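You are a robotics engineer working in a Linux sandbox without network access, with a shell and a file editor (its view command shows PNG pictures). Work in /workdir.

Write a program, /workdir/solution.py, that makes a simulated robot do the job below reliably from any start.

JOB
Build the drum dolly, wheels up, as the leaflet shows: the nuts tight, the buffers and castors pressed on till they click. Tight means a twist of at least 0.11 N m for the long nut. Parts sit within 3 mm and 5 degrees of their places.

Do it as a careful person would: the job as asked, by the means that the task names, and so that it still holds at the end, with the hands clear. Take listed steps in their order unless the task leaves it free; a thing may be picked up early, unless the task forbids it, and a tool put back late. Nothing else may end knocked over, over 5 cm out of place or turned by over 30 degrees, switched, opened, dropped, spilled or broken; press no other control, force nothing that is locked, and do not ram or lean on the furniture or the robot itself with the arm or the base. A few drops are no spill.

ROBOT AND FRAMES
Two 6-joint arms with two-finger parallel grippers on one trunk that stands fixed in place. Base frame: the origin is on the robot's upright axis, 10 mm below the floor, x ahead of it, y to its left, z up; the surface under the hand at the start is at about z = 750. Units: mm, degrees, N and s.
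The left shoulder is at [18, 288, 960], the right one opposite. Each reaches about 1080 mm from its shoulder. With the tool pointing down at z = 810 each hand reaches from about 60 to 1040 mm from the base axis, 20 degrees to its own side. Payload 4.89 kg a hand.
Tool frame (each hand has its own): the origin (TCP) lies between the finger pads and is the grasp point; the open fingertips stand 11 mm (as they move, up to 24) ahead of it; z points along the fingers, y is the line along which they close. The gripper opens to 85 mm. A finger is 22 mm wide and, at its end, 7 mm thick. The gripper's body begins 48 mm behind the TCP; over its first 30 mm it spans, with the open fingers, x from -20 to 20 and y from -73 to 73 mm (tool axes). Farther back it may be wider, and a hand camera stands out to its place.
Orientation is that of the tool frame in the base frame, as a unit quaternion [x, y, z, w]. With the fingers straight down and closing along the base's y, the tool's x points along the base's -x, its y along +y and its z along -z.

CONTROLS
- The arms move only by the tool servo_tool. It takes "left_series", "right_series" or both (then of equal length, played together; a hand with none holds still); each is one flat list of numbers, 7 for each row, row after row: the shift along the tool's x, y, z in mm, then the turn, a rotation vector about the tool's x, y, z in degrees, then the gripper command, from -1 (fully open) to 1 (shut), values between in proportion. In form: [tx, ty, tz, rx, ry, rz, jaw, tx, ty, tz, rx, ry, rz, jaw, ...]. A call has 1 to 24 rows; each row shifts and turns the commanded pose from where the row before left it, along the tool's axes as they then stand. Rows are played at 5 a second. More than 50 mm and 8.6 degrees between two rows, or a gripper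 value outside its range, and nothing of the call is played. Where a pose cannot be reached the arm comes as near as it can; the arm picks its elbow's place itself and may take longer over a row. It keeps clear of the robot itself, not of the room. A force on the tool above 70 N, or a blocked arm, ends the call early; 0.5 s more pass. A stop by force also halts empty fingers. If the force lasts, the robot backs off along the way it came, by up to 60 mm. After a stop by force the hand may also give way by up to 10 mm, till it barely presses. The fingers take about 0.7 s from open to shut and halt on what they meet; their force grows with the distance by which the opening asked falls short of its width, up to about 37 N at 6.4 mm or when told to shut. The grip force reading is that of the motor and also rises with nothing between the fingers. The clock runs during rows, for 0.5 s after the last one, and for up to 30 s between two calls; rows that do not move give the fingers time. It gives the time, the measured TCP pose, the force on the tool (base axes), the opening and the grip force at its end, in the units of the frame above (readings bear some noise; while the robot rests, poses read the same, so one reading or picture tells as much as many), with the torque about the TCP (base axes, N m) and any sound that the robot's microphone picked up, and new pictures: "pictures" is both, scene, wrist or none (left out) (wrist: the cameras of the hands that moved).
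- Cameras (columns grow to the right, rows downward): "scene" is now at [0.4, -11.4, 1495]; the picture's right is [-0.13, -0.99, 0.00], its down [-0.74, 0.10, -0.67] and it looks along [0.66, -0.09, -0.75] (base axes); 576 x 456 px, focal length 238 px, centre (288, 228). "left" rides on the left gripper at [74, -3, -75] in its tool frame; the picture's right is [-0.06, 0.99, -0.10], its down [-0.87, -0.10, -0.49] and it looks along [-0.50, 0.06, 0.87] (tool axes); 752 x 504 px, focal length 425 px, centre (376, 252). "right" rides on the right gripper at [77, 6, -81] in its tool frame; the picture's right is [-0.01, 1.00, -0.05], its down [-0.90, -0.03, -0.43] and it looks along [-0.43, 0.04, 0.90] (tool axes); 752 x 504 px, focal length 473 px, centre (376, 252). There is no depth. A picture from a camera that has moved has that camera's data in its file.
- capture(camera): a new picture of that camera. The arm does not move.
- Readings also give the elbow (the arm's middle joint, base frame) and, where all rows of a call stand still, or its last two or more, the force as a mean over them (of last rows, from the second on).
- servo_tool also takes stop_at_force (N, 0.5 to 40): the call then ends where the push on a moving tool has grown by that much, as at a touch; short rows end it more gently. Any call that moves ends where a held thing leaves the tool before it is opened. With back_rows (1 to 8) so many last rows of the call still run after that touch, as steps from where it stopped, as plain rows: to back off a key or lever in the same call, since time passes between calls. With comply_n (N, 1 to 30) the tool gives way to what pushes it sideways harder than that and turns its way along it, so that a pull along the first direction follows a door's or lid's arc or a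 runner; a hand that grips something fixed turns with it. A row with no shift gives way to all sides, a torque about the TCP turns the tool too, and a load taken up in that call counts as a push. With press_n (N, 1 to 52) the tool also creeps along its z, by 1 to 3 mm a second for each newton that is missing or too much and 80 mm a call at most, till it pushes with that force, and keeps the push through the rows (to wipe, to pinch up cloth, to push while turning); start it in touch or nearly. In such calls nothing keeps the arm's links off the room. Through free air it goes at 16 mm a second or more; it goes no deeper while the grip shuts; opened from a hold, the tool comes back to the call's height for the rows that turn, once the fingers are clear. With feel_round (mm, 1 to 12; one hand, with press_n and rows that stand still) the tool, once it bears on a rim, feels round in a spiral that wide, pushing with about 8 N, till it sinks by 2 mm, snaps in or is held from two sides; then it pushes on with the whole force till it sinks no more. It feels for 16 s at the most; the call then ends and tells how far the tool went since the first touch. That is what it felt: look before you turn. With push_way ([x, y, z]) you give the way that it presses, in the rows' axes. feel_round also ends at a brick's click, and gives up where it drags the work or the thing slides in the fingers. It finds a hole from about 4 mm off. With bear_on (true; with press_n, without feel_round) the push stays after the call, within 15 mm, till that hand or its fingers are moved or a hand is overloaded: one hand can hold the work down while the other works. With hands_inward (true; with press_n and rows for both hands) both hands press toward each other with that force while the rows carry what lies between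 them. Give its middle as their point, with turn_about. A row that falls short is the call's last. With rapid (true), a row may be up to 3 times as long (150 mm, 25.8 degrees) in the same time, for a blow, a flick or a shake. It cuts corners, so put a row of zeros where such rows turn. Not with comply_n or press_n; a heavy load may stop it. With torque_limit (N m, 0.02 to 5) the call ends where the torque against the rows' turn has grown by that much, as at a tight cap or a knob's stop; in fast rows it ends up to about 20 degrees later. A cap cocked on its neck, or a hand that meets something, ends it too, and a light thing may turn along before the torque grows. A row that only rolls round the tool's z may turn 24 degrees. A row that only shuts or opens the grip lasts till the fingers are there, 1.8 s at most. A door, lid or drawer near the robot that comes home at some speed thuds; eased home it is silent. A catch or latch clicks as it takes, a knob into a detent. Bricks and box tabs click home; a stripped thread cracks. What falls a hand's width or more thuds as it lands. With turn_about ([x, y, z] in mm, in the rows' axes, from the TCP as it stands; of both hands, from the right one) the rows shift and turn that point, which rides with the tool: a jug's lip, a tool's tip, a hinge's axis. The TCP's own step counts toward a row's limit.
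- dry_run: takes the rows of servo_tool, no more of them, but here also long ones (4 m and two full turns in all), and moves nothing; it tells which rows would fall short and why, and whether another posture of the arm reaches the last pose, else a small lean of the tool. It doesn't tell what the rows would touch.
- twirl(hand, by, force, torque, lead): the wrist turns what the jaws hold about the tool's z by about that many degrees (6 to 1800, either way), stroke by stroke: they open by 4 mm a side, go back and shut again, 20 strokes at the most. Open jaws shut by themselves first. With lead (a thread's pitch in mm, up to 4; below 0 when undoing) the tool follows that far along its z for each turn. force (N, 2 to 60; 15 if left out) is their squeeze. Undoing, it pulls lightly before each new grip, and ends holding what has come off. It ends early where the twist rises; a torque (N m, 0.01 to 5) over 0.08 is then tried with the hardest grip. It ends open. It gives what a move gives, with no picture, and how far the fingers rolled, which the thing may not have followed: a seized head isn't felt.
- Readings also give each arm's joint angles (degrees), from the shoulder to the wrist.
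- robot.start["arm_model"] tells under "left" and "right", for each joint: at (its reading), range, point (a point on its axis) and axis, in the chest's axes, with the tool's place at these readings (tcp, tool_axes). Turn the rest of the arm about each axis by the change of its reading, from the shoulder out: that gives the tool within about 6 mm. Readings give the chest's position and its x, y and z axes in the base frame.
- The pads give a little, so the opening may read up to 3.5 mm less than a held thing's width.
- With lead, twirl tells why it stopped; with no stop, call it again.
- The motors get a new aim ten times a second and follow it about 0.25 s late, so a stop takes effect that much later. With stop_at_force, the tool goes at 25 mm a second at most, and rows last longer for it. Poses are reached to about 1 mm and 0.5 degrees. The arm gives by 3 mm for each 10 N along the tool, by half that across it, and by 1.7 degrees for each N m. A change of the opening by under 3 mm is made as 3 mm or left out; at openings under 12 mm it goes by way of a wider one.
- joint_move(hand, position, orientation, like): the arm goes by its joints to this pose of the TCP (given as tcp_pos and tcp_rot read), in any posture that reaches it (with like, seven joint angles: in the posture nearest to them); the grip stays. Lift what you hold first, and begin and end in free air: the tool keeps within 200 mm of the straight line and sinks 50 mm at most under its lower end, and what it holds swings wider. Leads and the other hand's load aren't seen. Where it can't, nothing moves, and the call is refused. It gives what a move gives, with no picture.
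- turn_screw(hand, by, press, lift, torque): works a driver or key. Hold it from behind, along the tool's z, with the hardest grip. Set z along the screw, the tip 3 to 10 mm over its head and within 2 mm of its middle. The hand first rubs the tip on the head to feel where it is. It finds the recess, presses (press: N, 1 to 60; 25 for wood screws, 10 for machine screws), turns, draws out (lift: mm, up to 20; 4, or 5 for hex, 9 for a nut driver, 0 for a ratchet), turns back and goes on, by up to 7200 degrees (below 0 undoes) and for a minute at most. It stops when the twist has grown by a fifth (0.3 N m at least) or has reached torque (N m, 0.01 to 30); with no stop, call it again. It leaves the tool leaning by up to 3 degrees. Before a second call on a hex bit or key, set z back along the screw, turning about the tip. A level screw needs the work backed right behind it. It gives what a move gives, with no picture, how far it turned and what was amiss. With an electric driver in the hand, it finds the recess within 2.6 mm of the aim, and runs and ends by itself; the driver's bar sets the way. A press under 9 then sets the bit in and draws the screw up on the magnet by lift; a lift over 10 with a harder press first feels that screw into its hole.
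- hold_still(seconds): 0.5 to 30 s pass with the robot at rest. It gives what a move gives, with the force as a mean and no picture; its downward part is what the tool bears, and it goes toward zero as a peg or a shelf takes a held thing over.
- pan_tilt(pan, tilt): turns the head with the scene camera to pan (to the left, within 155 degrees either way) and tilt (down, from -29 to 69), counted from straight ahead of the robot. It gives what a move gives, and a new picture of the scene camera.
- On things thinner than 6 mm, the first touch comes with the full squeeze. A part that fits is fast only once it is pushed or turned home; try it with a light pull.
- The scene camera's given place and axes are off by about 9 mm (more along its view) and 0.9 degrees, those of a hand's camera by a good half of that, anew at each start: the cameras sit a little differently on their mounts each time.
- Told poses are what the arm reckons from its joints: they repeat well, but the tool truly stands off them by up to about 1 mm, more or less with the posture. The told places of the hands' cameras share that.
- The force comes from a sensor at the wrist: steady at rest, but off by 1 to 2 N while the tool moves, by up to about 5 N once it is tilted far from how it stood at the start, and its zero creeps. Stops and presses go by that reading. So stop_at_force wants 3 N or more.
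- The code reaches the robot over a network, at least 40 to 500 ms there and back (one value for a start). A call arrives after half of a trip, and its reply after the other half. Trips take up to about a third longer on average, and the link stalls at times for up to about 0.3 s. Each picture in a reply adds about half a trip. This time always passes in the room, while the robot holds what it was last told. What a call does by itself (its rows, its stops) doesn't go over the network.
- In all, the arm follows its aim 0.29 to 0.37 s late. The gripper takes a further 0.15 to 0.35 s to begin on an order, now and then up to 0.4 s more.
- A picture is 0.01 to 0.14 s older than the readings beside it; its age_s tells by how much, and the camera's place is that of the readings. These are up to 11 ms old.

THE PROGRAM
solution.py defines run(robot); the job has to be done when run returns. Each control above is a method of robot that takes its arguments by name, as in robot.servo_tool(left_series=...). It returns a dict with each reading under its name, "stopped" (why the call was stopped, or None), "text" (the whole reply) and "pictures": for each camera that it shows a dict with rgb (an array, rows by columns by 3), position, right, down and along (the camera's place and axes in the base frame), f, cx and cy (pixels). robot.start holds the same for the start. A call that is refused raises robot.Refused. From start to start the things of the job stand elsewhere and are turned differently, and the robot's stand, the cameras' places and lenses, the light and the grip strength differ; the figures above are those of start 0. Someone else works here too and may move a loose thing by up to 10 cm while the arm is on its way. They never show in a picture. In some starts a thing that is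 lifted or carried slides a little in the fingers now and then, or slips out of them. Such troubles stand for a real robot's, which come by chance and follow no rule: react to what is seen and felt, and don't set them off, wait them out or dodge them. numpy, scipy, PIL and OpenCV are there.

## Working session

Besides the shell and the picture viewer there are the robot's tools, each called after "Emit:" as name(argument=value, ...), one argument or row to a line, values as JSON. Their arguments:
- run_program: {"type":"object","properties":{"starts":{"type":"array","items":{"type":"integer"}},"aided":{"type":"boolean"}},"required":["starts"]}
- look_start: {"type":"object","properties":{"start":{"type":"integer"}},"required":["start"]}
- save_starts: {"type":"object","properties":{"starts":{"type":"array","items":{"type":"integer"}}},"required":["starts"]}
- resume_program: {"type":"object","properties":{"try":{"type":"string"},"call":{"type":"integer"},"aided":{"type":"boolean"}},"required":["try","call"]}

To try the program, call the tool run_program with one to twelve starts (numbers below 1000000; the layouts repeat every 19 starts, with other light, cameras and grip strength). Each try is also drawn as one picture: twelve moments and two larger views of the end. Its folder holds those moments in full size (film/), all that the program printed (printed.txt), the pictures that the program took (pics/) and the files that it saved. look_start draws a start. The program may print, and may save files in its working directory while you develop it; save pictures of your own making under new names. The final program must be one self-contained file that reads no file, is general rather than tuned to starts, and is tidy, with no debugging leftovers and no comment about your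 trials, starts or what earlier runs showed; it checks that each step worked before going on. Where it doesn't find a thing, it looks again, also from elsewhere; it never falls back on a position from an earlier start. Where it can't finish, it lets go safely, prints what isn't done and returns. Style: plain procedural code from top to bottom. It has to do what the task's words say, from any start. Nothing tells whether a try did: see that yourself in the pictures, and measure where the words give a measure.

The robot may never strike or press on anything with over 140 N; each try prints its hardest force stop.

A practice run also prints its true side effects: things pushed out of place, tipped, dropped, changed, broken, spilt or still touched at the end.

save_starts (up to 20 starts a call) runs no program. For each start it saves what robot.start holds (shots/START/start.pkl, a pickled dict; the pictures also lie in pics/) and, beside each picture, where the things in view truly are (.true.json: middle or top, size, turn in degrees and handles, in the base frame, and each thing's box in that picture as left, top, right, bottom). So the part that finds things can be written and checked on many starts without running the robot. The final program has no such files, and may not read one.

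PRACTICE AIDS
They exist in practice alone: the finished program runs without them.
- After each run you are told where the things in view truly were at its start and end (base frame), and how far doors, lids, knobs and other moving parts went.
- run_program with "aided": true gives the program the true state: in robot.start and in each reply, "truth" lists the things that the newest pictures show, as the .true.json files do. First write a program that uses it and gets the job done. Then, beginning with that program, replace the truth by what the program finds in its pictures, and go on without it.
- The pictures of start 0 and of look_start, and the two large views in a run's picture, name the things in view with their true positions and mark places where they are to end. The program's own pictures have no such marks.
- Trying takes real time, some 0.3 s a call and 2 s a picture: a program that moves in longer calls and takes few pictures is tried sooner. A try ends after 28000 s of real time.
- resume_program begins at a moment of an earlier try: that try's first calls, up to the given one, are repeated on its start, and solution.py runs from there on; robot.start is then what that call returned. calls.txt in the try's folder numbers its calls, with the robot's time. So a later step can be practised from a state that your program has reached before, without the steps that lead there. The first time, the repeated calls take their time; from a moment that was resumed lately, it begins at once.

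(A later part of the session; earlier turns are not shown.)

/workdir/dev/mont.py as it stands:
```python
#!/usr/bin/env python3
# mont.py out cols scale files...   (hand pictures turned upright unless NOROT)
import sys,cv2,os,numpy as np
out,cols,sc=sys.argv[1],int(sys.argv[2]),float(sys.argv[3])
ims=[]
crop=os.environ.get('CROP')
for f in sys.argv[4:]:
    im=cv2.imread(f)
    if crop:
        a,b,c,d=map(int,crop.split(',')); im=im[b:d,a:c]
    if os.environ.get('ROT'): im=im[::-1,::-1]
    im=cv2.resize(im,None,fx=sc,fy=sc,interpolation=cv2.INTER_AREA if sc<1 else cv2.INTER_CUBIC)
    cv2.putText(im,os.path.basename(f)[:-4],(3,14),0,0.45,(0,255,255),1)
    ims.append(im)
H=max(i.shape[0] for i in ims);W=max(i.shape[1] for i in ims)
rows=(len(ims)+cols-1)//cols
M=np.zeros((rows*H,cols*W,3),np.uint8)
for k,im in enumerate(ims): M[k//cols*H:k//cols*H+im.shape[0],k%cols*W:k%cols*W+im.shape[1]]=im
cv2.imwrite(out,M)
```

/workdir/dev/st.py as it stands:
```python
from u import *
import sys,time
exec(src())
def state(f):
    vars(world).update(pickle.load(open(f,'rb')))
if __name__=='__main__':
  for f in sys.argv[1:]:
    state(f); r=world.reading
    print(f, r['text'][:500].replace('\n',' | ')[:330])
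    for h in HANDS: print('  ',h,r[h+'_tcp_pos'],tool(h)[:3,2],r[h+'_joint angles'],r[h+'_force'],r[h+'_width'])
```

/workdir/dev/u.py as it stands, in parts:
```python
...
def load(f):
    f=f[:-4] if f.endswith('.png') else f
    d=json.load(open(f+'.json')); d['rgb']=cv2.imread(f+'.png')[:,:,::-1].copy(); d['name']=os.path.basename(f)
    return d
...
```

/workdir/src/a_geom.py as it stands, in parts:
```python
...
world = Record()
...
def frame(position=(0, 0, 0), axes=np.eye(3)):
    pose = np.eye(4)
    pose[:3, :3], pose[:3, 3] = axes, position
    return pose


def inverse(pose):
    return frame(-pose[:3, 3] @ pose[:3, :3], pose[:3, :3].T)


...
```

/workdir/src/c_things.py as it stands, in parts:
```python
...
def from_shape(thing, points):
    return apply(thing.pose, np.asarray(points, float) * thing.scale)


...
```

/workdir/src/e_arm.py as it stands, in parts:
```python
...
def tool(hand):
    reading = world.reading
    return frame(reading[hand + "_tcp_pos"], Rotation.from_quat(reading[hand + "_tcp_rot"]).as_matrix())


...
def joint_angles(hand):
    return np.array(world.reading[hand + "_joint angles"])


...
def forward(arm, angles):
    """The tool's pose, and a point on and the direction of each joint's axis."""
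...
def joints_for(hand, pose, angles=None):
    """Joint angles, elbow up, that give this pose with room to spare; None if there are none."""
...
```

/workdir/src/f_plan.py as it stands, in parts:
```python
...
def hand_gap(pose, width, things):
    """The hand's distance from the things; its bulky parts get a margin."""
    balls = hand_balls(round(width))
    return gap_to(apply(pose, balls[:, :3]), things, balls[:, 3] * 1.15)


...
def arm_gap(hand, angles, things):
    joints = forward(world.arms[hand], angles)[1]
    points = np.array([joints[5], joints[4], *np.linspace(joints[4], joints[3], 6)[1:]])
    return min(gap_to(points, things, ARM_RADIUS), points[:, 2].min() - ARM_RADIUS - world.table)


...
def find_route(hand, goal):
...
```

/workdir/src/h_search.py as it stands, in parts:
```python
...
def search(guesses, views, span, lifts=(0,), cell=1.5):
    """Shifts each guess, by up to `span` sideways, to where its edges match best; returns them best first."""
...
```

```bash
cd /workdir && python - <<'E'
import glob,re,collections
import numpy as np
D=collections.defaultdict(list)
for f in sorted(glob.glob('runs/019_*/printed.txt')):
    for m in open(f):
        if ' load ' in m:
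            s=re.search(r'moved (\[.*?\]) turn (\[.*?\]) steady (\S+) slid (\S+) by (\S+) (\w+)',m); t=re.search(r'TRUE d=(\[.*?\]).*tilt (\d+)',m)
            D[s[6]].append(float(s[3]))
            if s[6]!='nut' and (float(s[4])-float(s[3])>0.07 or t and (np.linalg.norm(np.array(t[1][1:-1].split(),float))>1.8 or int(t[2])>2)): print(f[9:16],m.split()[0],s[6],s[3],s[4],s[5],'moved',s[1],s[2],t and (t[1],t[2]))
for k,v in D.items(): print(k,np.percentile(v,[0,5,10,25,50,100]))
E
python dev/mont.py /tmp/m.png 3 0.8 runs/019_start0/d0251_load_nut.jpg runs/019_start10/d0238_load_nut.jpg runs/019_start12/d0238_load_nut.jpg runs/019_start4/d0390_load_nut.jpg runs/019_start10/d0453_load_nut.jpg runs/019_start10/d1055_load_castor.jpg
```

```text
start0/ #825 castor 0.51 0.63 2.2 moved [-0.2 -0.1  0.2] [-0.2  0.  -0.2] ('[-0.4  0.4 -0.1]', '1')
start0/ #876 castor 0.49 0.61 5.0 moved [-3.7 -0.   3.5] [-0.2 -1.7 -0.1] ('[-0.6  0.8 -4.8]', '3')
start1/ #608 castor 0.57 0.67 2.8 moved [0.7 0.7 2.7] [-0.7  1.7 -0.9] None
start1/ #643 castor 0.43 0.63 3.5 moved [-0.1 -0.1  0.1] [-0.  0. -0.] ('[1.3 0.8 1.3]', '0')
start1/ #678 castor 0.58 0.68 2.4 moved [-0.3 -0.1  0.3] [-0.1  0.  -0.1] ('[-0.4 -0.7 -0.7]', '2')
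start1/ #714 castor 0.54 0.62 6.1 moved [-0.2 -0.1  0.2] [-0.3 -0.  -0.3] ('[-0.4 -0.9 -0.8]', '1')
start10 #131 leg 0.74 0.82 0.7 moved [-0.5 -0.4 -0. ] [ 0. -0.  0.] ('[ 0.6  0.2 -0.4]', '0')
start13 #196 leg 0.53 0.84 4.5 moved [0.2 0.9 4.4] [0.1 1.5 0.2] ('[-1.  -0.1  0.5]', '2')
start13 #220 leg 0.81 0.89 1.1 moved [-0.3  0.3 -0. ] [-0.   0.   0.3] ('[ 0.2 -0.5  0.1]', '0')
start13 #857 castor 0.36 0.58 4.5 moved [-0.1  0.   0.1] [ 0. -0.  0.] ('[-0.1  0.4  0.8]', '3')
start4/ #139 leg 0.60 0.79 2.1 moved [0.9 0.3 0. ] [-0.   0.   0.1] ('[0.2 1.2 2.3]', '3')
start4/ #506 buffer 0.58 0.68 2.0 moved [ 0.3 -0.4  0. ] [ 0. -0. -0.] ('[-0.4 -0.9  0.3]', '0')
start4/ #720 castor 0.47 0.59 3.9 moved [ 0.  -0.3 -0. ] [-0.4  0.  -0.4] ('[ 0.   0.5 -0. ]', '1')
start4/ #772 castor 0.49 0.60 4.8 moved [-0.  -0.3  0. ] [-0.4  0.  -0.4] ('[ 0.7 -0.2 -0.3]', '2')
start5/ #487 buffer 0.48 0.62 1.5 moved [0.2 0.2 0. ] [-0. -0.  0.] ('[-1.7  0.4 -0.3]', '0')
start5/ #520 buffer 0.48 0.62 1.3 moved [-1.4  0.6  0.2] [-0.1  4.6  0. ] None
start5/ #555 buffer 0.52 0.60 2.9 moved [-0.1  0.2  0. ] [ 0. -0.  0.] None
start5/ #658 castor 0.59 0.61 1.0 moved [0.3 0.5 0.4] [-0.8 -0.   0.8] ('[-0.2  0.3  0.3]', '3')
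start5/ #696 castor 0.44 0.60 4.1 moved [-0.1  0.   0.1] [-0.  0. -0.] ('[-0.7 -0.2  1.3]', '1')
start6/ #1136 castor 0.56 0.66 3.0 moved [-0.2 -0.1  0.2] [-0.1  0.  -0.1] ('[0.1 0.2 0.3]', '1')
start6/ #1172 castor 0.62 0.62 0.4 moved [ 0.1 -0.4  0.1] [ 0. -0. -0.] ('[ 0.  -1.  -1.5]', '1')
start7/ #855 buffer 0.62 0.72 1.7 moved [ 0.3 -0.1 -0. ] [-0. -0. -0.] ('[ 0.1 -0.4 -0.4]', '0')
start7/ #924 buffer 0.59 0.67 1.7 moved [ 0.1  0.2 -0. ] [ 0. -0. -0.] ('[-0.5 -0.1 -0.2]', '0')
start7/ #991 castor 0.41 0.65 6.0 moved [-3.5 -0.4  4.9] [-1.   3.6  0.5] ('[-0.7  1.  -2. ]', '7')
start9/ #67 leg 0.68 0.81 1.2 moved [-0.5  0.5  0. ] [ 0.  -0.   0.2] ('[-0.3  0.5 -0.6]', '0')
start9/ #553 castor 0.48 0.63 2.8 moved [-0.2  0.1  0.2] [0. 0. 0.] ('[-0.2 -0.2  0.7]', '1')
start9/ #644 castor 0.50 0.62 3.7 moved [-0.2  0.1  0.2] [-0.  0. -0.] None
start9/ #698 castor 0.44 0.62 3.1 moved [-0.  -0.2  0. ] [-0.1 -0.  -0.1] ('[-0.5 -0.8  0.6]', '1')
leg [0.53   0.6605 0.717  0.7675 0.81   0.92  ]
washer [0.59   0.627  0.647  0.6875 0.715  0.85  ]
nut [0.21   0.524  0.574  0.6675 0.73   0.97  ]
buffer [0.48   0.51   0.55   0.5975 0.625  0.77  ]
castor [0.36  0.421 0.44  0.49  0.585 0.71 ]
```

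View /tmp/m.png

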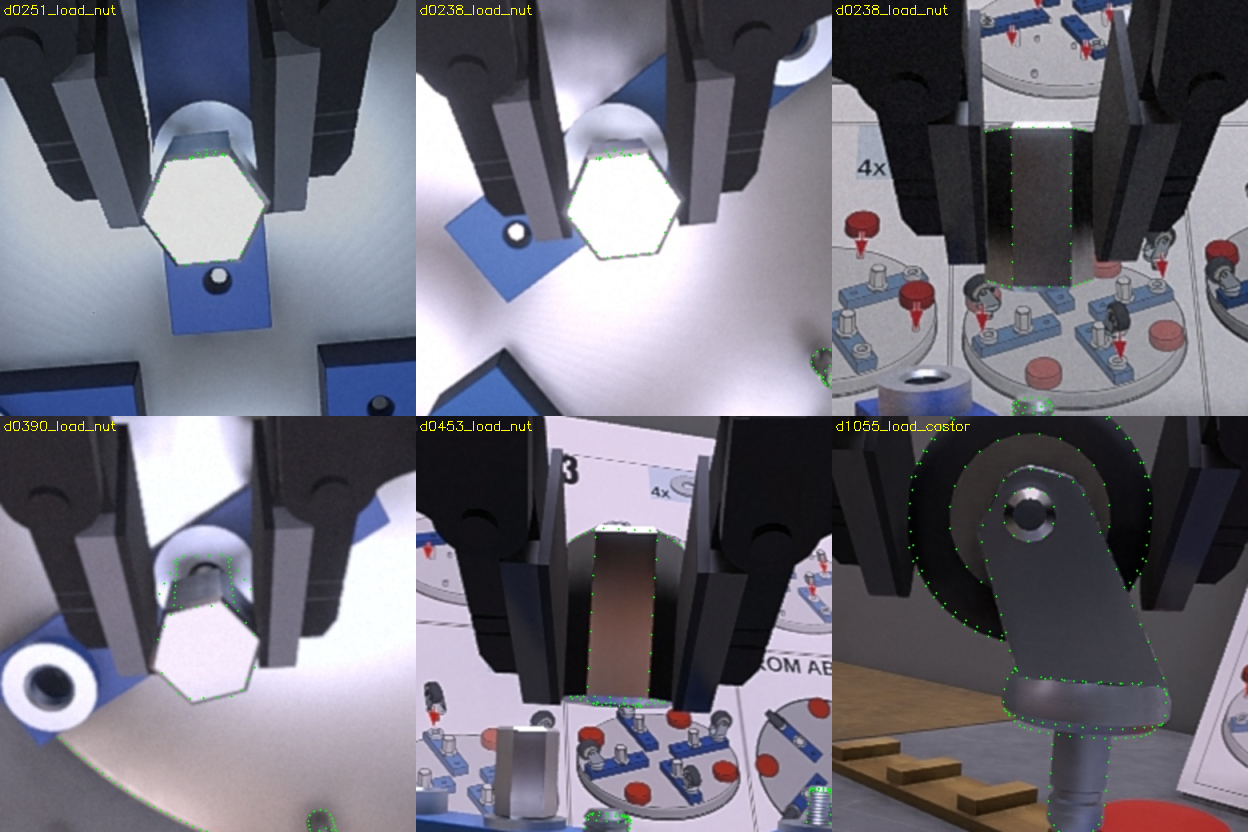

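```bash
cd /workdir && grep -n "" runs/019_start13/printed.txt | awk -F: '/#88[0-9] /{p=1} p' | cut -c1-330 | head -60; grep -h "refit.* 1 nut" runs/019_*/printed.txt | awk '{print $5}' | sort -n | head -12 | tr '\n' ' '; grep -h find_pan runs/019_*/printed.txt | grep -v TROUBLE| awk '{print $4}' | sort -n | head -20 | tr '\n' ' '
```

```text
446:#882 t2430    refit True 0.60 0.60 2 castor [ 945.5 -231.9  748.7] yaw 131.7 tilt 93.4 TRUE ?
447:#882 t2430 inspect castor [ 945.5 -231.9  748.7] yaw 131.7 tilt 93.4 TRUE ?
448:#882 t2430 plan right seat None yaw None cost 7.0 lean 15 width 39.0 [53. 53.] point in tool [ 4.   0.  16.1]
449:#884 t2438    refit True 0.58 0.58 1 castor [ 945.7 -231.4  748.7] yaw 132.1 tilt 93.4 TRUE ?
450:#887 t2444 grip [ 955.7 -218.8  765.3] F[0.8 0.1 0.3] w39.4 wanted [ 955.7 -218.6  764.3] 39.0
451:      [889 servo_tool t=2447.7] {'stopped': 'stopped in row 9 (right hand): the held thing left the tool; the commanded pose is now the measured one'}
452:#889 t2448 !!! TROUBLE the right hand was stopped: stopped in row 9 (right hand): the held thing left the tool; the commanded pose is now the measured one last fit 0.58 ['mount_one', 'advance', 'set_down', 'travel', 'go', 'move']
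453:Setback: the right hand was stopped: stopped in row 9 (right hand): the held thing left the tool; the commanded pose is now the measured one
454:#923 t2492 find_pan 0.29
455:#948 t2551 stock {'leg': 0, 'washer': 0, 'nut': 0, 'buffer': 0, 'castor': 0} [('block', np.float64(0.87)), ('strip', np.float64(0.73))]
456:     castor [1019. -168.  748.] 0.45
457:#952 t2566    refit True 0.58 0.58 2 castor [1018.7 -168.4  749.2] yaw -125.7 tilt 84.1 TRUE d=[-0.3 -0.4 -0.8] dz=[11.6 -8.9] yaw -127.0 tilt 83
458:#952 t2566 inspect castor [1018.7 -168.4  749.2] yaw -125.7 tilt 84.1 TRUE d=[-0.3 -0.4 -0.8] dz=[11.6 -8.9] yaw -127.0 tilt 83
459:Traceback (most recent call last):
460:  File "solution.py", line 1863, in w
461:    try: f(r,*a,**k)
462:         ~^^^^^^^^^^
463:  File "solution.py", line 1901, in <lambda>
464:    after('plan_move',lambda r,p:P('plan',r.hand,'seat',r.goal.seat,'yaw',getattr(r.goal,'yaw',None),'cost %.1f lean %.0f width %.1f'%(r.cost,angle((p.pose@inverse(r.grip))[:3,2],-Z),r.width),np.array(r.openings),'point in tool',apply(r.grip,r.point*p.scale)))
465:                                          ^^^^^^
466:AttributeError: 'NoneType' object has no attribute 'hand'
467:#956 t2594    refit True 0.59 0.59 2 castor [1018.9 -168.5  749.5] yaw -125.8 tilt 84.1 TRUE d=[-0.1 -0.5 -0.5] dz=[12.  -8.4] yaw -127.0 tilt 83
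468:#956 t2594 inspect castor [1018.9 -168.5  749.5] yaw -125.8 tilt 84.1 TRUE d=[-0.1 -0.5 -0.5] dz=[12.  -8.4] yaw -127.0 tilt 83
469:#956 t2594 plan right seat None yaw None cost 52.6 lean 42 width 9.8 [14.8 23.8] point in tool [-8.   0.  21.2]
470:#959 t2631    refit True 0.60 0.60 1 castor [1018.7 -167.9  749.5] yaw -126.1 tilt 84.1 TRUE d=[-0.3  0.1 -0.5] dz=[12.  -8.4] yaw -127.0 tilt 83
471:#962 t2636 grip [1040.3 -189.5  765.8] F[ 0.  -0.5 -2.7] w9.8 wanted [1039.8 -190.4  766.2] 9.8
472:      [966 servo_tool t=2650.7] {'stopped': 'stopped in row 9 (right hand): the force on the tool changed by as much as was asked; the commanded pose now l'}
473:#972 t2659    refit True 0.40 0.58 2 castor [ 614.5 -138.5  749.4] yaw -121.5 tilt 94.3 TRUE d=[-0.5  0.5  0.4] dz=[ 2.3 -0.7] yaw -122.0 tilt 94
474:#972 t2659 inspect castor [ 614.5 -138.5  749.4] yaw -121.5 tilt 94.3 TRUE d=[-0.5  0.5  0.4] dz=[ 2.3 -0.7] yaw -122.0 tilt 94
475:#972 t2659 plan left seat 3 yaw 0 cost 17.7 lean 45 width 39.0 [53. 53.] point in tool [ 8.   0.  13.1]
476:#976 t2673    refit True 0.61 0.61 1 castor [ 614.8 -137.5  749.4] yaw -120.9 tilt 94.3 TRUE d=[-0.2  1.5  0.4] dz=[ 2.3 -0.7] yaw -122.0 tilt 94
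477:#979 t2679 grip [ 596.6 -129.7  763.1] F[ 1.  -0.6  1.4] w38.6 wanted [ 596.3 -129.7  763.1] 39.0
478:      [982 servo_tool t=2687.9] {'stopped': 'stopped in row 3 (left hand): the force on the tool passed its limit at 89 N (the readings are from after the '}
479:#982 t2688 !!! TROUBLE the left hand was stopped: stopped in row 3 (left hand): the force on the tool passed its limit at 89 N (the readings are from after the stop); the commanded pose is now the measured one last fit 0.61 ['mount_one', 'advance', 'thread_on', 'travel', 'go', 'move']
480:Setback: the left hand was stopped: stopped in row 3 (left hand): the force on the tool passed its limit at 89 N (the readings are from after the stop); the commanded pose is now the measured one
481:      [986 servo_tool t=2698.5] {'stopped': 'stopped in row 9 (left hand): the force on the tool changed by as much as was asked; the commanded pose now li'}
482:#1019 t2743 !!! TROUBLE the pan was not found last fit 0.27 ['mount_one', 'look_round', 'take_stock', 'find_pan']
483:Setback: the pan was not found
484:#1052 t2789 find_pan 0.28
485:#1079 t2858 stock {'leg': 0, 'washer': 0, 'nut': 0, 'buffer': 0, 'castor': 0} [('block', np.float64(0.77)), ('strip', np.float64(0.71))]
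486:     castor [ 618. -139.  749.] 0.52
487:#1084 t2876    refit True 0.61 0.61 2 castor [ 618.6 -138.6  749.2] yaw -122.0 tilt 93.0 TRUE d=[-0.4  0.4  0.2] dz=[ 2.2 -1.3] yaw -123.0 tilt 94
488:#1084 t2876 inspect castor [ 618.6 -138.6  749.2] yaw -122.0 tilt 93.0 TRUE d=[-0.4  0.4  0.2] dz=[ 2.2 -1.3] yaw -123.0 tilt 94
489:#1084 t2876 NUDGE ('right', array([ 573.6, -150.7,  769.4]), array([30.9,  8.3,  0. ]))
490:#1088 t2886 !!! TROUBLE a castor could not be taken from where it lay last fit 0.61 ['mount_one', 'advance']
491:                                                                                                                                                                                                                                                                                                                                      
492:#1088 t2886 END troubles 7 real 3230
0.03 0.05 0.09 0.54 0.55 0.56 0.56 0.58 0.58 0.61 0.62 0.62 0.28 0.29 0.39 0.39 0.39 0.39 0.40 0.40 0.41 0.41 0.41 0.41 0.41 0.41 0.41 0.41 0.41 0.41 0.41 0.42 
```

View /workdir/runs/019_start13/film.png

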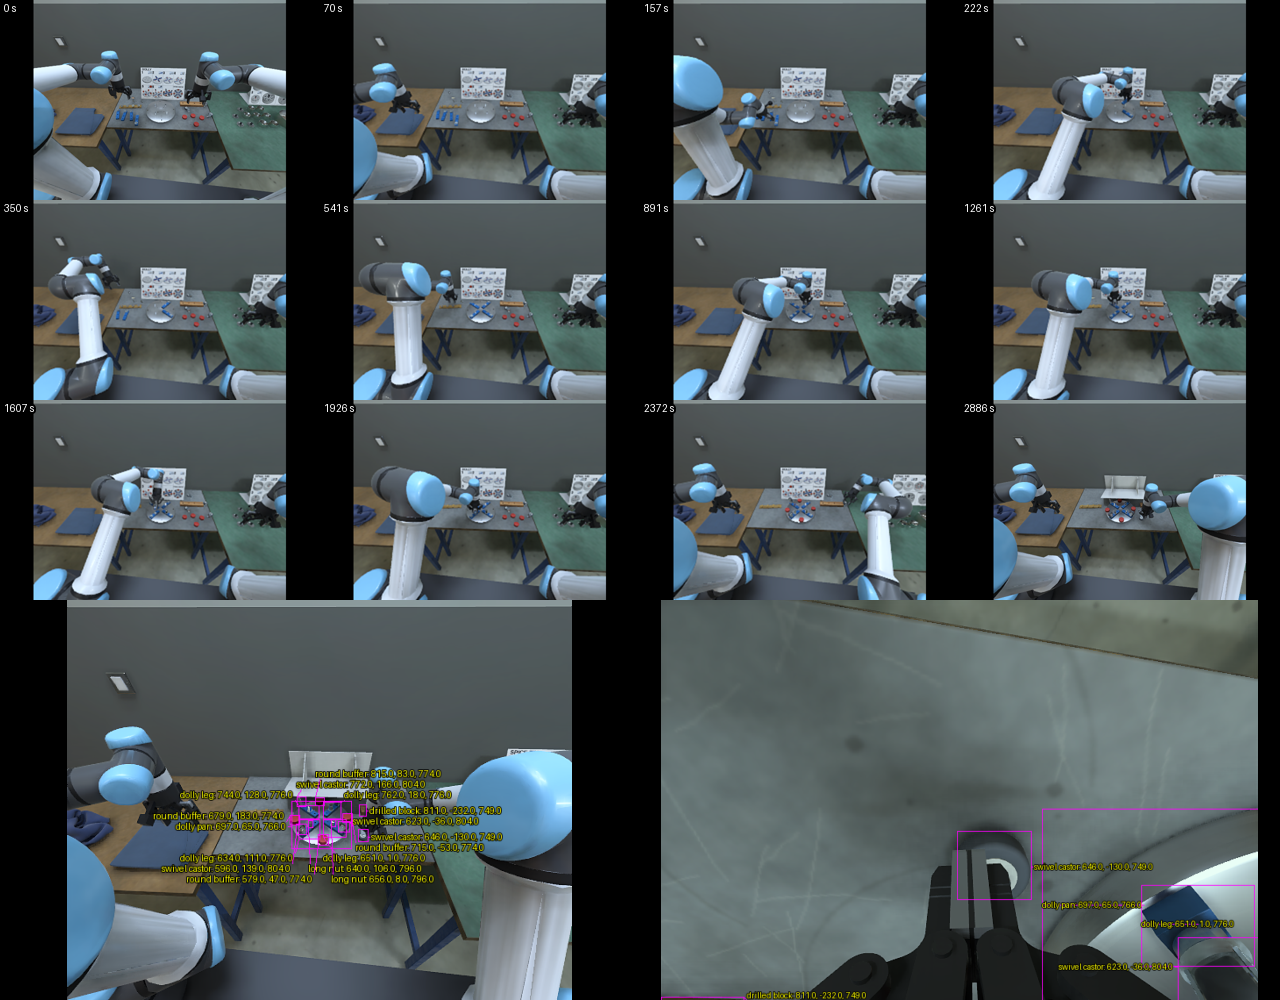

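```bash
cd /workdir && ls runs/019_start13/pics | grep png | tail -130 | tr '\n' ' '; sed -n '876,896p' runs/019_start13/calls.txt | cut -c1-200
```

```text
581_left.png 588_left.png 592_left.png 610_left.png 611_right.png 613_left.png 614_right.png 616_left.png 617_right.png 619_left.png 620_right.png 622_left.png 623_right.png 625_left.png 626_right.png 628_left.png 629_right.png 631_left.png 632_right.png 634_left.png 635_right.png 638_left.png 641_right.png 644_left.png 648_right.png 650_right.png 652_right.png 655_left.png 658_right.png 661_left.png 663_left.png 665_left.png 668_left.png 670_left.png 673_left.png 679_left.png 687_left.png 689_left.png 691_left.png 701_left.png 703_left.png 706_right.png 708_right.png 710_right.png 717_right.png 724_right.png 726_right.png 729_right.png 735_right.png 737_right.png 739_right.png 741_right.png 743_right.png 749_right.png 757_left.png 759_left.png 761_left.png 767_left.png 769_left.png 772_right.png 774_right.png 776_right.png 782_right.png 790_right.png 792_right.png 794_right.png 800_right.png 802_right.png 804_right.png 806_right.png 808_right.png 814_right.png 821_right.png 823_right.png 825_right.png 831_right.png 833_right.png 835_right.png 837_right.png 839_right.png 846_right.png 855_left.png 857_left.png 859_left.png 865_left.png 867_left.png 870_right.png 872_right.png 874_right.png 881_right.png 891_left.png 893_left.png 895_left.png 902_left.png 904_left.png 907_right.png 909_right.png 911_right.png 919_right.png 928_right.png 930_right.png 932_right.png 938_right.png 940_right.png 942_right.png 944_right.png 946_right.png 960_left.png 961_right.png 963_left.png 964_right.png 966_left.png 967_right.png 969_left.png 970_right.png 972_left.png 973_right.png 975_left.png 976_right.png 978_left.png 979_right.png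 981_left.png 982_right.png 984_left.png 985_right.png 989_right.png 991_right.png 994_left.png 997_right.png 999_right.png 876 2420.7 s capture
877 2423.2 s servo_tool
878 2423.4 s capture
879 2427.4 s servo_tool
880 2427.6 s capture
881 2430.3 s servo_tool
882 2430.5 s capture
883 2437.9 s servo_tool
884 2438.1 s capture
885 2439.2 s servo_tool
886 2441.4 s servo_tool
887 2443.7 s servo_tool
888 2445.3 s servo_tool
889 2447.7 s servo_tool
890 2448.9 s servo_tool
891 2450.3 s servo_tool
892 2451.9 s servo_tool
893 2455.7 s servo_tool
894 2457.7 s servo_tool
895 2458.8 s servo_tool
896 2460.0 s servo_tool
```

```bash
cd /workdir && ls runs/019_start13/pics | grep png | sort -n | awk -F_ '$1>984 && $1<1075' | tr '\n' ' '; P=runs/019_start13/pics; python dev/mont.py /tmp/m.png 4 0.42 $P/960_left.png $(ls $P | grep png | sort -n | awk -F_ -v p=$P '$1>1008 && $1<1062 {print p"/"$0}'); cd dev; python st.py ../runs/019_start13/w0982_trouble.pkl
```

```text
985_right.png 989_right.png 991_right.png 994_left.png 997_right.png 999_right.png 1001_right.png 1003_right.png 1005_right.png 1008_left.png 1011_right.png 1013_right.png 1015_right.png 1017_right.png 1019_right.png 1023_right.png 1034_right.png 1036_right.png 1040_left.png 1058_left.png 1059_right.png 1061_left.png 1062_right.png 1064_left.png 1065_right.png 1067_left.png 1068_right.png 1070_left.png 1071_right.png 1073_left.png 1074_right.png ../runs/019_start13/w0982_trouble.pkl t: 2687.9 | left_tcp_pos: [754.3, -24.8, 871.2] | left_tcp_rot: [-0.27, 0.907, -0.222, -0.235] | left_force: [-6.2, 4.3, -0.3] | left_ft_torque: [-0.36, 0.31, -0.23] | left_width: 38.6 | left_grip_force: 45.6 | left_joint angles: [13.2, 55.2, 0.0, 52.3, 94.9, 54.2, 42.2] | left_elbow: [398.1, 334.0, 1203.0] | right_tcp_pos: [432
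   left [754.3, -24.8, 871.2] [-0.31 -0.53 -0.79] [13.2, 55.2, 0.0, 52.3, 94.9, 54.2, 42.2] [-6.2, 4.3, -0.3] 38.6
   right [432.1, -479.4, 999.1] [-0. -0. -1.] [-29.9, -16.1, 0.0, 125.0, 108.8, 90.0, -30.2] [1.2, -0.6, -2.0] 85.0
```

View /tmp/m.png

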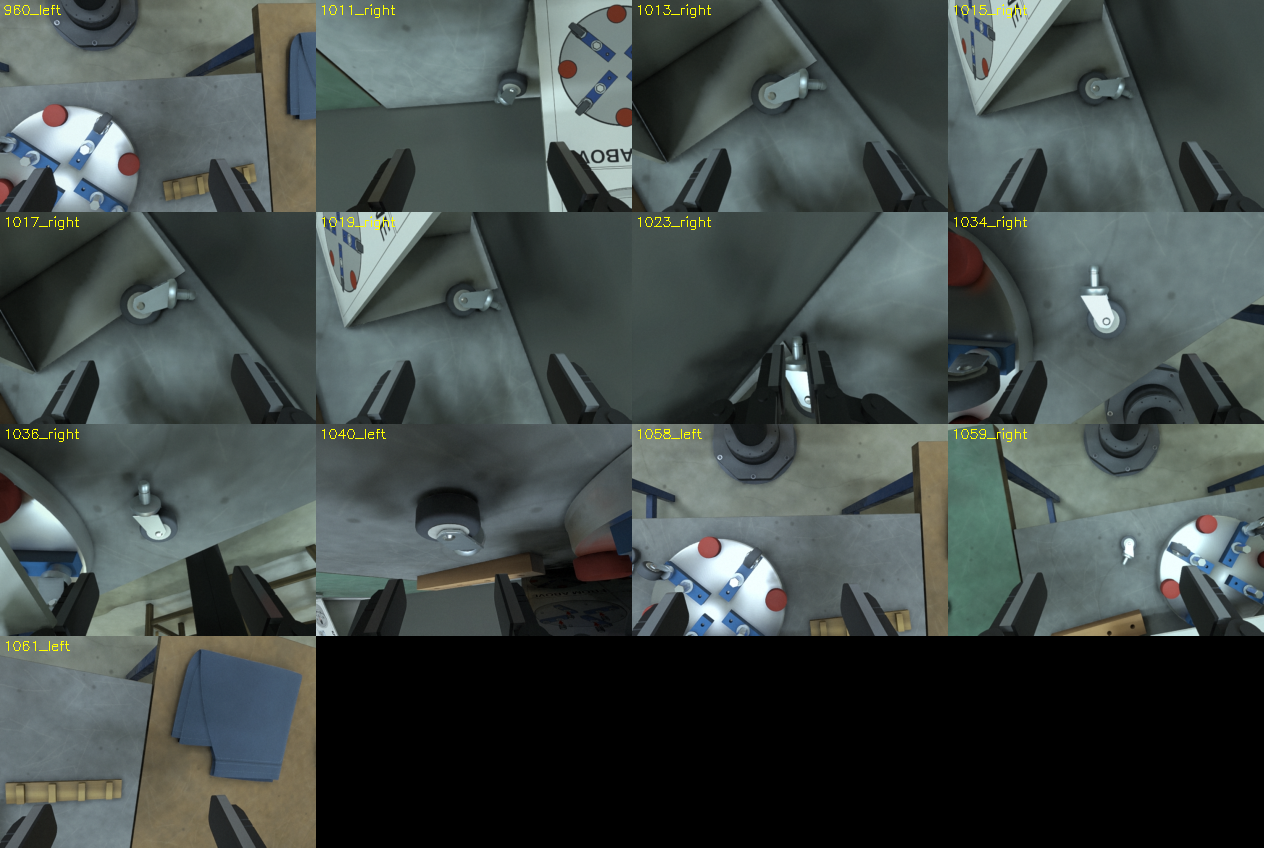

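```bash
cd /workdir/dev && cat > /tmp/t2.py <<'E'
import sys; sys.path.insert(0,'/workdir/dev')
from st import *
state('/workdir/runs/019_start13/w0956_ins.pkl')
a=world.arms['right']; print(a.at,a.points,a.axes,a.tool[:3,3],a.limits,sep='\n')
d=load('/workdir/runs/019_start13/pics/1023_right')
told=frame(d['position'],Rotation.from_matrix(np.array([d['right'],d['down'],d['along']]).T).as_matrix())
pose=told@world.mounts['right']@inverse(world.cameras['right']); print(pose)
print('leaflet',from_shape(world.leaflet,world.leaflet.shape.corners))
world.jaws['right']=14.8
path=find_route('right',pose); ang=joint_angles('right')
for p in path+[frame([1040.3,-189.5,765.8],pose[:3,:3])]:
    ang=joints_for('right',p,ang); J=forward(a,ang)[1]
    print(p[:3,3].round(),ang.round(),'hand %.0f arm %.0f'%(hand_gap(p,15,[world.leaflet]),arm_gap('right',ang,[world.leaflet])),J[4].round(),J[5].round(),J[6].round())
E
python /tmp/t2.py; ls ../runs/019_start13/film | head -20
```

```text
[ 13.17   5.51   0.   100.44 105.91  89.99  13.18]
[[  59.92 -420.01  959.9 ]
 [  28.54 -285.61  959.9 ]
 [  28.54 -285.61  959.9 ]
 [  98.02 -403.92 1382.9 ]
 [ 465.04 -318.09 1275.2 ]
 [ 436.16 -194.49 1275.2 ]
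 [ 533.47 -171.71 1175.1 ]]
[[ 0.    0.    1.  ]
 [-0.23  0.97  0.  ]
 [ 0.    0.    0.  ]
 [-0.23  0.97  0.  ]
 [ 0.23 -0.97  0.  ]
 [-0.97 -0.23  0.  ]
 [-0.    0.   -1.  ]]
[ 533.37 -171.71 1033.1 ]
[[-170.  170.]
 [ -95.  112.]
 [   0.    0.]
 [   2.  164.]
 [ -66.  273.]
 [-170.  170.]
 [-175.  175.]]
[[   0.61   -0.51    0.61 1022.74]
 [  -0.77   -0.56    0.31 -209.16]
 [   0.18   -0.66   -0.73  797.62]
 [   0.      0.      0.      1.  ]]
leaflet [[ 880.57 -159.42  736.93]
 [ 864.95  283.16  736.93]
 [ 880.57 -159.42  741.25]
 [ 864.95  283.16  741.25]
 [1019.82 -154.51 1028.57]
 [1004.2   288.08 1028.57]
 [1029.53 -154.16 1028.57]
 [1013.92  288.42 1028.57]
 [1051.12 -153.4   741.25]
 [1035.51  289.18  741.25]
 [1051.12 -153.4   736.93]
 [1035.51  289.18  736.93]]
[ 966. -232.  881.] [ -5.  57.   0.  60. 143.  56. 101.] hand 44 arm 50 [ 764. -476. 1017.] [ 775. -350. 1017.] [ 906. -306.  987.]
[ 966. -232.  907.] [ -5.  55.   0.  59. 140.  56. 101.] hand 50 arm 50 [ 765. -476. 1043.] [ 776. -350. 1043.] [ 907. -306. 1013.]
[ 968. -232.  907.] [ -5.  55.   0.  59. 141.  57.  94.] hand 50 arm 50 [ 766. -474. 1043.] [ 777. -348. 1043.] [ 908. -304. 1013.]
[ 970. -231.  907.] [ -5.  55.   0.  58. 141.  57.  87.] hand 50 arm 50 [ 767. -472. 1042.] [ 777. -346. 1042.] [ 909. -303. 1013.]
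[ 972. -230.  907.] [ -5.  56.   0.  58. 141.  58.  80.] hand 50 arm 50 [ 768. -470. 1042.] [ 778. -344. 1042.] [ 910. -301. 1013.]
[ 973. -229.  907.] [ -4.  56.   0.  58. 142.  58.  74.] hand 50 arm 50 [ 769. -468. 1042.] [ 779. -342. 1042.] [ 911. -299. 1014.]
[ 975. -229.  907.] [ -4.  56.   0.  58. 142.  59.  67.] hand 48 arm 50 [ 770. -466. 1041.] [ 779. -340. 1041.] [ 912. -298. 1014.]
[ 977. -228.  907.] [ -4.  56.   0.  57. 142.  59.  60.] hand 47 arm 50 [ 771. -464. 1041.] [ 780. -338. 1041.] [ 913. -296. 1014.]
[ 978. -227.  907.] [ -4.  56.   0.  57. 143.  60.  53.] hand 45 arm 50 [ 772. -462. 1040.] [ 781. -336. 1040.] [ 914. -295. 1014.]
[ 980. -227.  907.] [ -4.  56.   0.  57. 143.  60.  46.] hand 44 arm 50 [ 773. -461. 1040.] [ 782. -334. 1040.] [ 914. -293. 1014.]
[ 982. -226.  907.] [ -4.  57.   0.  57. 143.  61.  39.] hand 43 arm 50 [ 774. -459. 1039.] [ 782. -332. 1039.] [ 915. -291. 1014.]
[ 983. -225.  907.] [ -3.  57.   0.  56. 144.  61.  32.] hand 41 arm 50 [ 775. -457. 1039.] [ 783. -330. 1039.] [ 916. -290. 1014.]
[ 985. -225.  907.] [ -3.  57.   0.  56. 144.  62.  26.] hand 36 arm 50 [ 776. -455. 1038.] [ 784. -328. 1038.] [ 917. -288. 1014.]
[ 987. -224.  907.] [ -3.  57.   0.  56. 144.  62.  19.] hand 31 arm 50 [ 777. -453. 1038.] [ 784. -326. 1038.] [ 918. -287. 1014.]
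[ 989. -223.  907.] [ -3.  57.   0.  55. 144.  63.  12.] hand 29 arm 50 [ 778. -451. 1037.] [ 785. -324. 1037.] [ 919. -285. 1014.]
[ 990. -222.  907.] [ -3.  58.   0.  55. 145.  63.   5.] hand 30 arm 50 [ 780. -449. 1037.] [ 786. -322. 1037.] [ 920. -283. 1014.]
[ 992. -222.  907.] [ -3.  58.   0.  55. 145.  64.  -2.] hand 28 arm 50 [ 781. -447. 1036.] [ 787. -320. 1036.] [ 921. -282. 1014.]
[ 994. -221.  907.] [ -3.  58.   0.  55. 145.  64.  -9.] hand 27 arm 50 [ 782. -445. 1035.] [ 787. -318. 1035.] [ 922. -280. 1014.]
[ 995. -220.  907.] [ -2.  58.   0.  54. 146.  64. -16.] hand 27 arm 50 [ 783. -443. 1035.] [ 788. -316. 1035.] [ 923. -279. 1014.]
[ 997. -220.  907.] [ -2.  58.   0.  54. 146.  65. -23.] hand 27 arm 50 [ 784. -441. 1034.] [ 789. -314. 1034.] [ 924. -277. 1014.]
[ 999. -219.  907.] [ -2.  58.   0.  54. 146.  65. -29.] hand 28 arm 50 [ 785. -439. 1033.] [ 789. -312. 1033.] [ 924. -275. 1014.]
[1001. -218.  907.] [ -2.  59.   0.  54. 147.  66. -36.] hand 29 arm 50 [ 786. -437. 1033.] [ 790. -310. 1033.] [ 925. -274. 1014.]
[1002. -218.  907.] [ -2.  59.   0.  53. 147.  66. -43.] hand 32 arm 50 [ 787. -435. 1032.] [ 791. -308. 1032.] [ 926. -272. 1014.]
[1004. -217.  907.] [ -2.  59.   0.  53. 147.  67. -50.] hand 34 arm 50 [ 788. -433. 1031.] [ 791. -306. 1031.] [ 927. -271. 1014.]
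[1006. -216.  907.] [ -1.  59.   0.  53. 148.  67. -57.] hand 36 arm 50 [ 789. -431. 1030.] [ 792. -304. 1030.] [ 928. -269. 1013.]
[1007. -215.  907.] [ -1.  60.   0.  52. 148.  68. -64.] hand 32 arm 50 [ 790. -429. 1029.] [ 793. -302. 1029.] [ 929. -267. 1013.]
[1009. -215.  907.] [ -1.  60.   0.  52. 148.  68. -71.] hand 29 arm 50 [ 791. -427. 1028.] [ 793. -300. 1028.] [ 930. -266. 1013.]
[1011. -214.  907.] [ -1.  60.   0.  52. 149.  69. -78.] hand 26 arm 50 [ 792. -425. 1028.] [ 794. -298. 1028.] [ 931. -264. 1013.]
[1012. -213.  907.] [ -1.  60.   0.  51. 149.  69. -84.] hand 24 arm 50 [ 793. -423. 1027.] [ 795. -296. 1027.] [ 932. -263. 1013.]
[1014. -213.  907.] [ -1.  60.   0.  51. 149.  70. -91.] hand 22 arm 50 [ 794. -421. 1026.] [ 796. -294. 1026.] [ 932. -261. 1012.]
[1016. -212.  907.] [ -0.  61.   0.  51. 149.  70. -98.] hand 23 arm 50 [ 795. -419. 1025.] [ 796. -292. 1025.] [ 933. -260. 1012.]
[1018. -211.  907.] [  -0.   61.    0.   50.  150.   71. -105.] hand 23 arm 50 [ 796. -417. 1024.] [ 797. -290. 1024.] [ 934. -258. 1012.]
[1019. -211.  907.] [  -0.   61.    0.   50.  150.   71. -112.] hand 23 arm 50 [ 797. -415. 1023.] [ 798. -288. 1023.] [ 935. -256. 1012.]
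[1021. -210.  907.] [  -0.   61.    0.   50.  150.   72. -119.] hand 23 arm 50 [ 798. -413. 1022.] [ 798. -286. 1022.] [ 936. -255. 1011.]
[1023. -209.  907.] [   0.   62.    0.   50.  151.   72. -126.] hand 23 arm 50 [ 799. -411. 1021.] [ 799. -284. 1021.] [ 937. -253. 1011.]
[1023. -209.  870.] [   0.   64.    0.   50.  154.   72. -126.] hand 22 arm 50 [ 799. -411.  984.] [ 799. -285.  984.] [ 937. -253.  975.]
[1023. -209.  834.] [   0.   67.    0.   50.  157.   72. -126.] hand 22 arm 50 [ 799. -411.  948.] [ 799. -285.  948.] [ 937. -253.  938.]
[1023. -209.  798.] [   0.   70.    0.   50.  159.   72. -126.] hand 22 arm 50 [ 799. -411.  911.] [ 799. -285.  911.] [ 937. -253.  902.]
[1040. -190.  766.] [   1.   76.    0.   41.  157.   73. -125.] hand 3 arm 49 [ 820. -394.  879.] [ 817. -267.  879.] [ 954. -234.  870.]
00_0s.png
01_70s.png
02_157s.png
03_222s.png
04_350s.png
05_541s.png
06_891s.png
07_1261s.png
08_1607s.png
09_1926s.png
10_2372s.png
11_2886s.png
```

View /workdir/runs/019_start13/pics/1023_right.png

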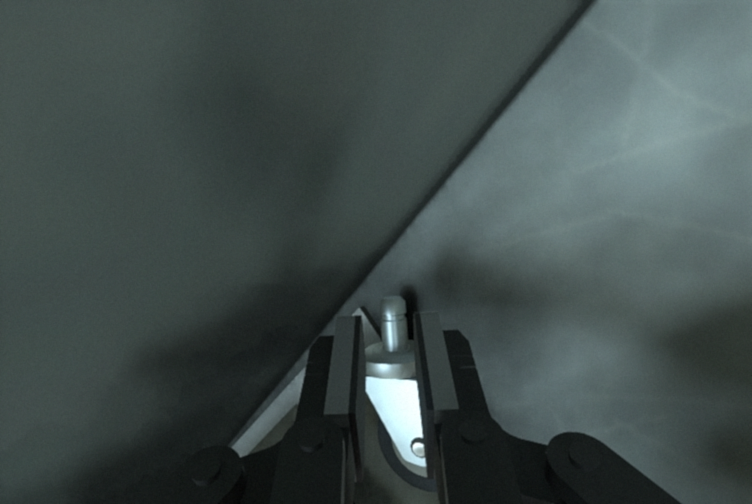

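```bash
cd /workdir && tail -14 runs/019_start6/printed.txt | cut -c1-250; cd dev; python st.py ../runs/019_start6/w1233_trouble.pkl; cd ..; P=runs/019_start6/pics; python dev/mont.py /tmp/m.png 2 0.85 $(ls $P | grep png | sort -n | tail -3 | sed "s|^|$P/|") $(ls runs/019_start6/d*ins_castor.jpg | tail -1)
```

```text
#1225 t3104    refit True 0.67 0.66 2 pan [719.2 -35.  773. ] yaw 9.9 tilt 0.0 TRUE d=[-0.8 -0.  -0. ] dz=[ 0.3 -0.4] yaw -81.0 tilt 0
#1225 t3104    refit True 0.72 0.72 2 leg [ 669.7 -104.4  783.5] yaw -126.0 tilt 0.0 TRUE d=[-0.3 -0.4 -0.5] dz=[-0.1  0.2] yaw -126.0 tilt 0
#1225 t3104 seated 0.48 [-0.1  1.  -0.4] castor [ 640.1 -144.3  814.3] yaw -125.9 tilt 0.0 TRUE ?
#1225 t3104 === DONE castor 2 real 3497
A castor is on.
#1229 t3111    refit True 0.61 0.61 2 castor [ 829.3 -443.4  754.4] yaw 145.2 tilt 93.2 TRUE d=[-0.7 -0.4 -0.6] dz=[ 2.3 -1.9] yaw 144.0 tilt 94
#1229 t3111    refit True 0.82 0.82 2 block [ 795.7 -353.4  754.8] yaw 84.5 tilt 0.0 
#1229 t3111 inspect castor [ 829.3 -443.4  754.4] yaw 145.2 tilt 93.2 TRUE d=[-0.7 -0.4 -0.6] dz=[ 2.3 -1.9] yaw 144.0 tilt 94
#1229 t3111 plan right seat None yaw None cost 20.3 lean 15 width 42.2 [47.2 47.2] point in tool [ 8.  -0.  18.7]
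#1231 t3137    refit True 0.58 0.58 1 castor [ 829.6 -443.6  754.4] yaw 145.0 tilt 93.2 TRUE d=[-0.4 -0.6 -0.6] dz=[ 2.3 -1.9] yaw 144.0 tilt 94
      [1233 servo_tool t=3140.1] {'stopped': 'stopped in row 6 (right hand): the force on the tool changed by as much as was asked; the commanded pose now l'}
#1233 t3140 !!! TROUBLE the fingers met something on the way in last fit 0.58 ['mount_one', 'advance', 'pick', 'grip']
                                                                                                                                                                                                                                                          
#1233 t3140 END troubles 7 real 3538
../runs/019_start6/w1233_trouble.pkl t: 3140.1 | left_tcp_pos: [432.1, 481.9, 1002.5] | left_tcp_rot: [0.003, 1.0, 0.001, -0.003] | left_force: [0.7, -0.1, -1.4] | left_ft_torque: [0.02, 0.09, -0.02] | left_width: 85.3 | left_grip_force: 0.1 | left_joint angles: [-30.1, -16.2, 0.0, 124.5, 108.2, 90.3, -30.4] | left_elbow: [-38.9, 355.0, 1368.0] | right_tcp_pos: [85
   left [432.1, 481.9, 1002.5] [-0.01  0.   -1.  ] [-30.1, -16.2, 0.0, 124.5, 108.2, 90.3, -30.4] [0.7, -0.1, -1.4] 85.3
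   right [850.3, -424.4, 784.9] [-0.25 -0.09 -0.96] [-7.9, 61.0, 0.0, 47.5, 94.8, 96.9, -17.1] [0.9, 0.1, 0.9] 47.2
```

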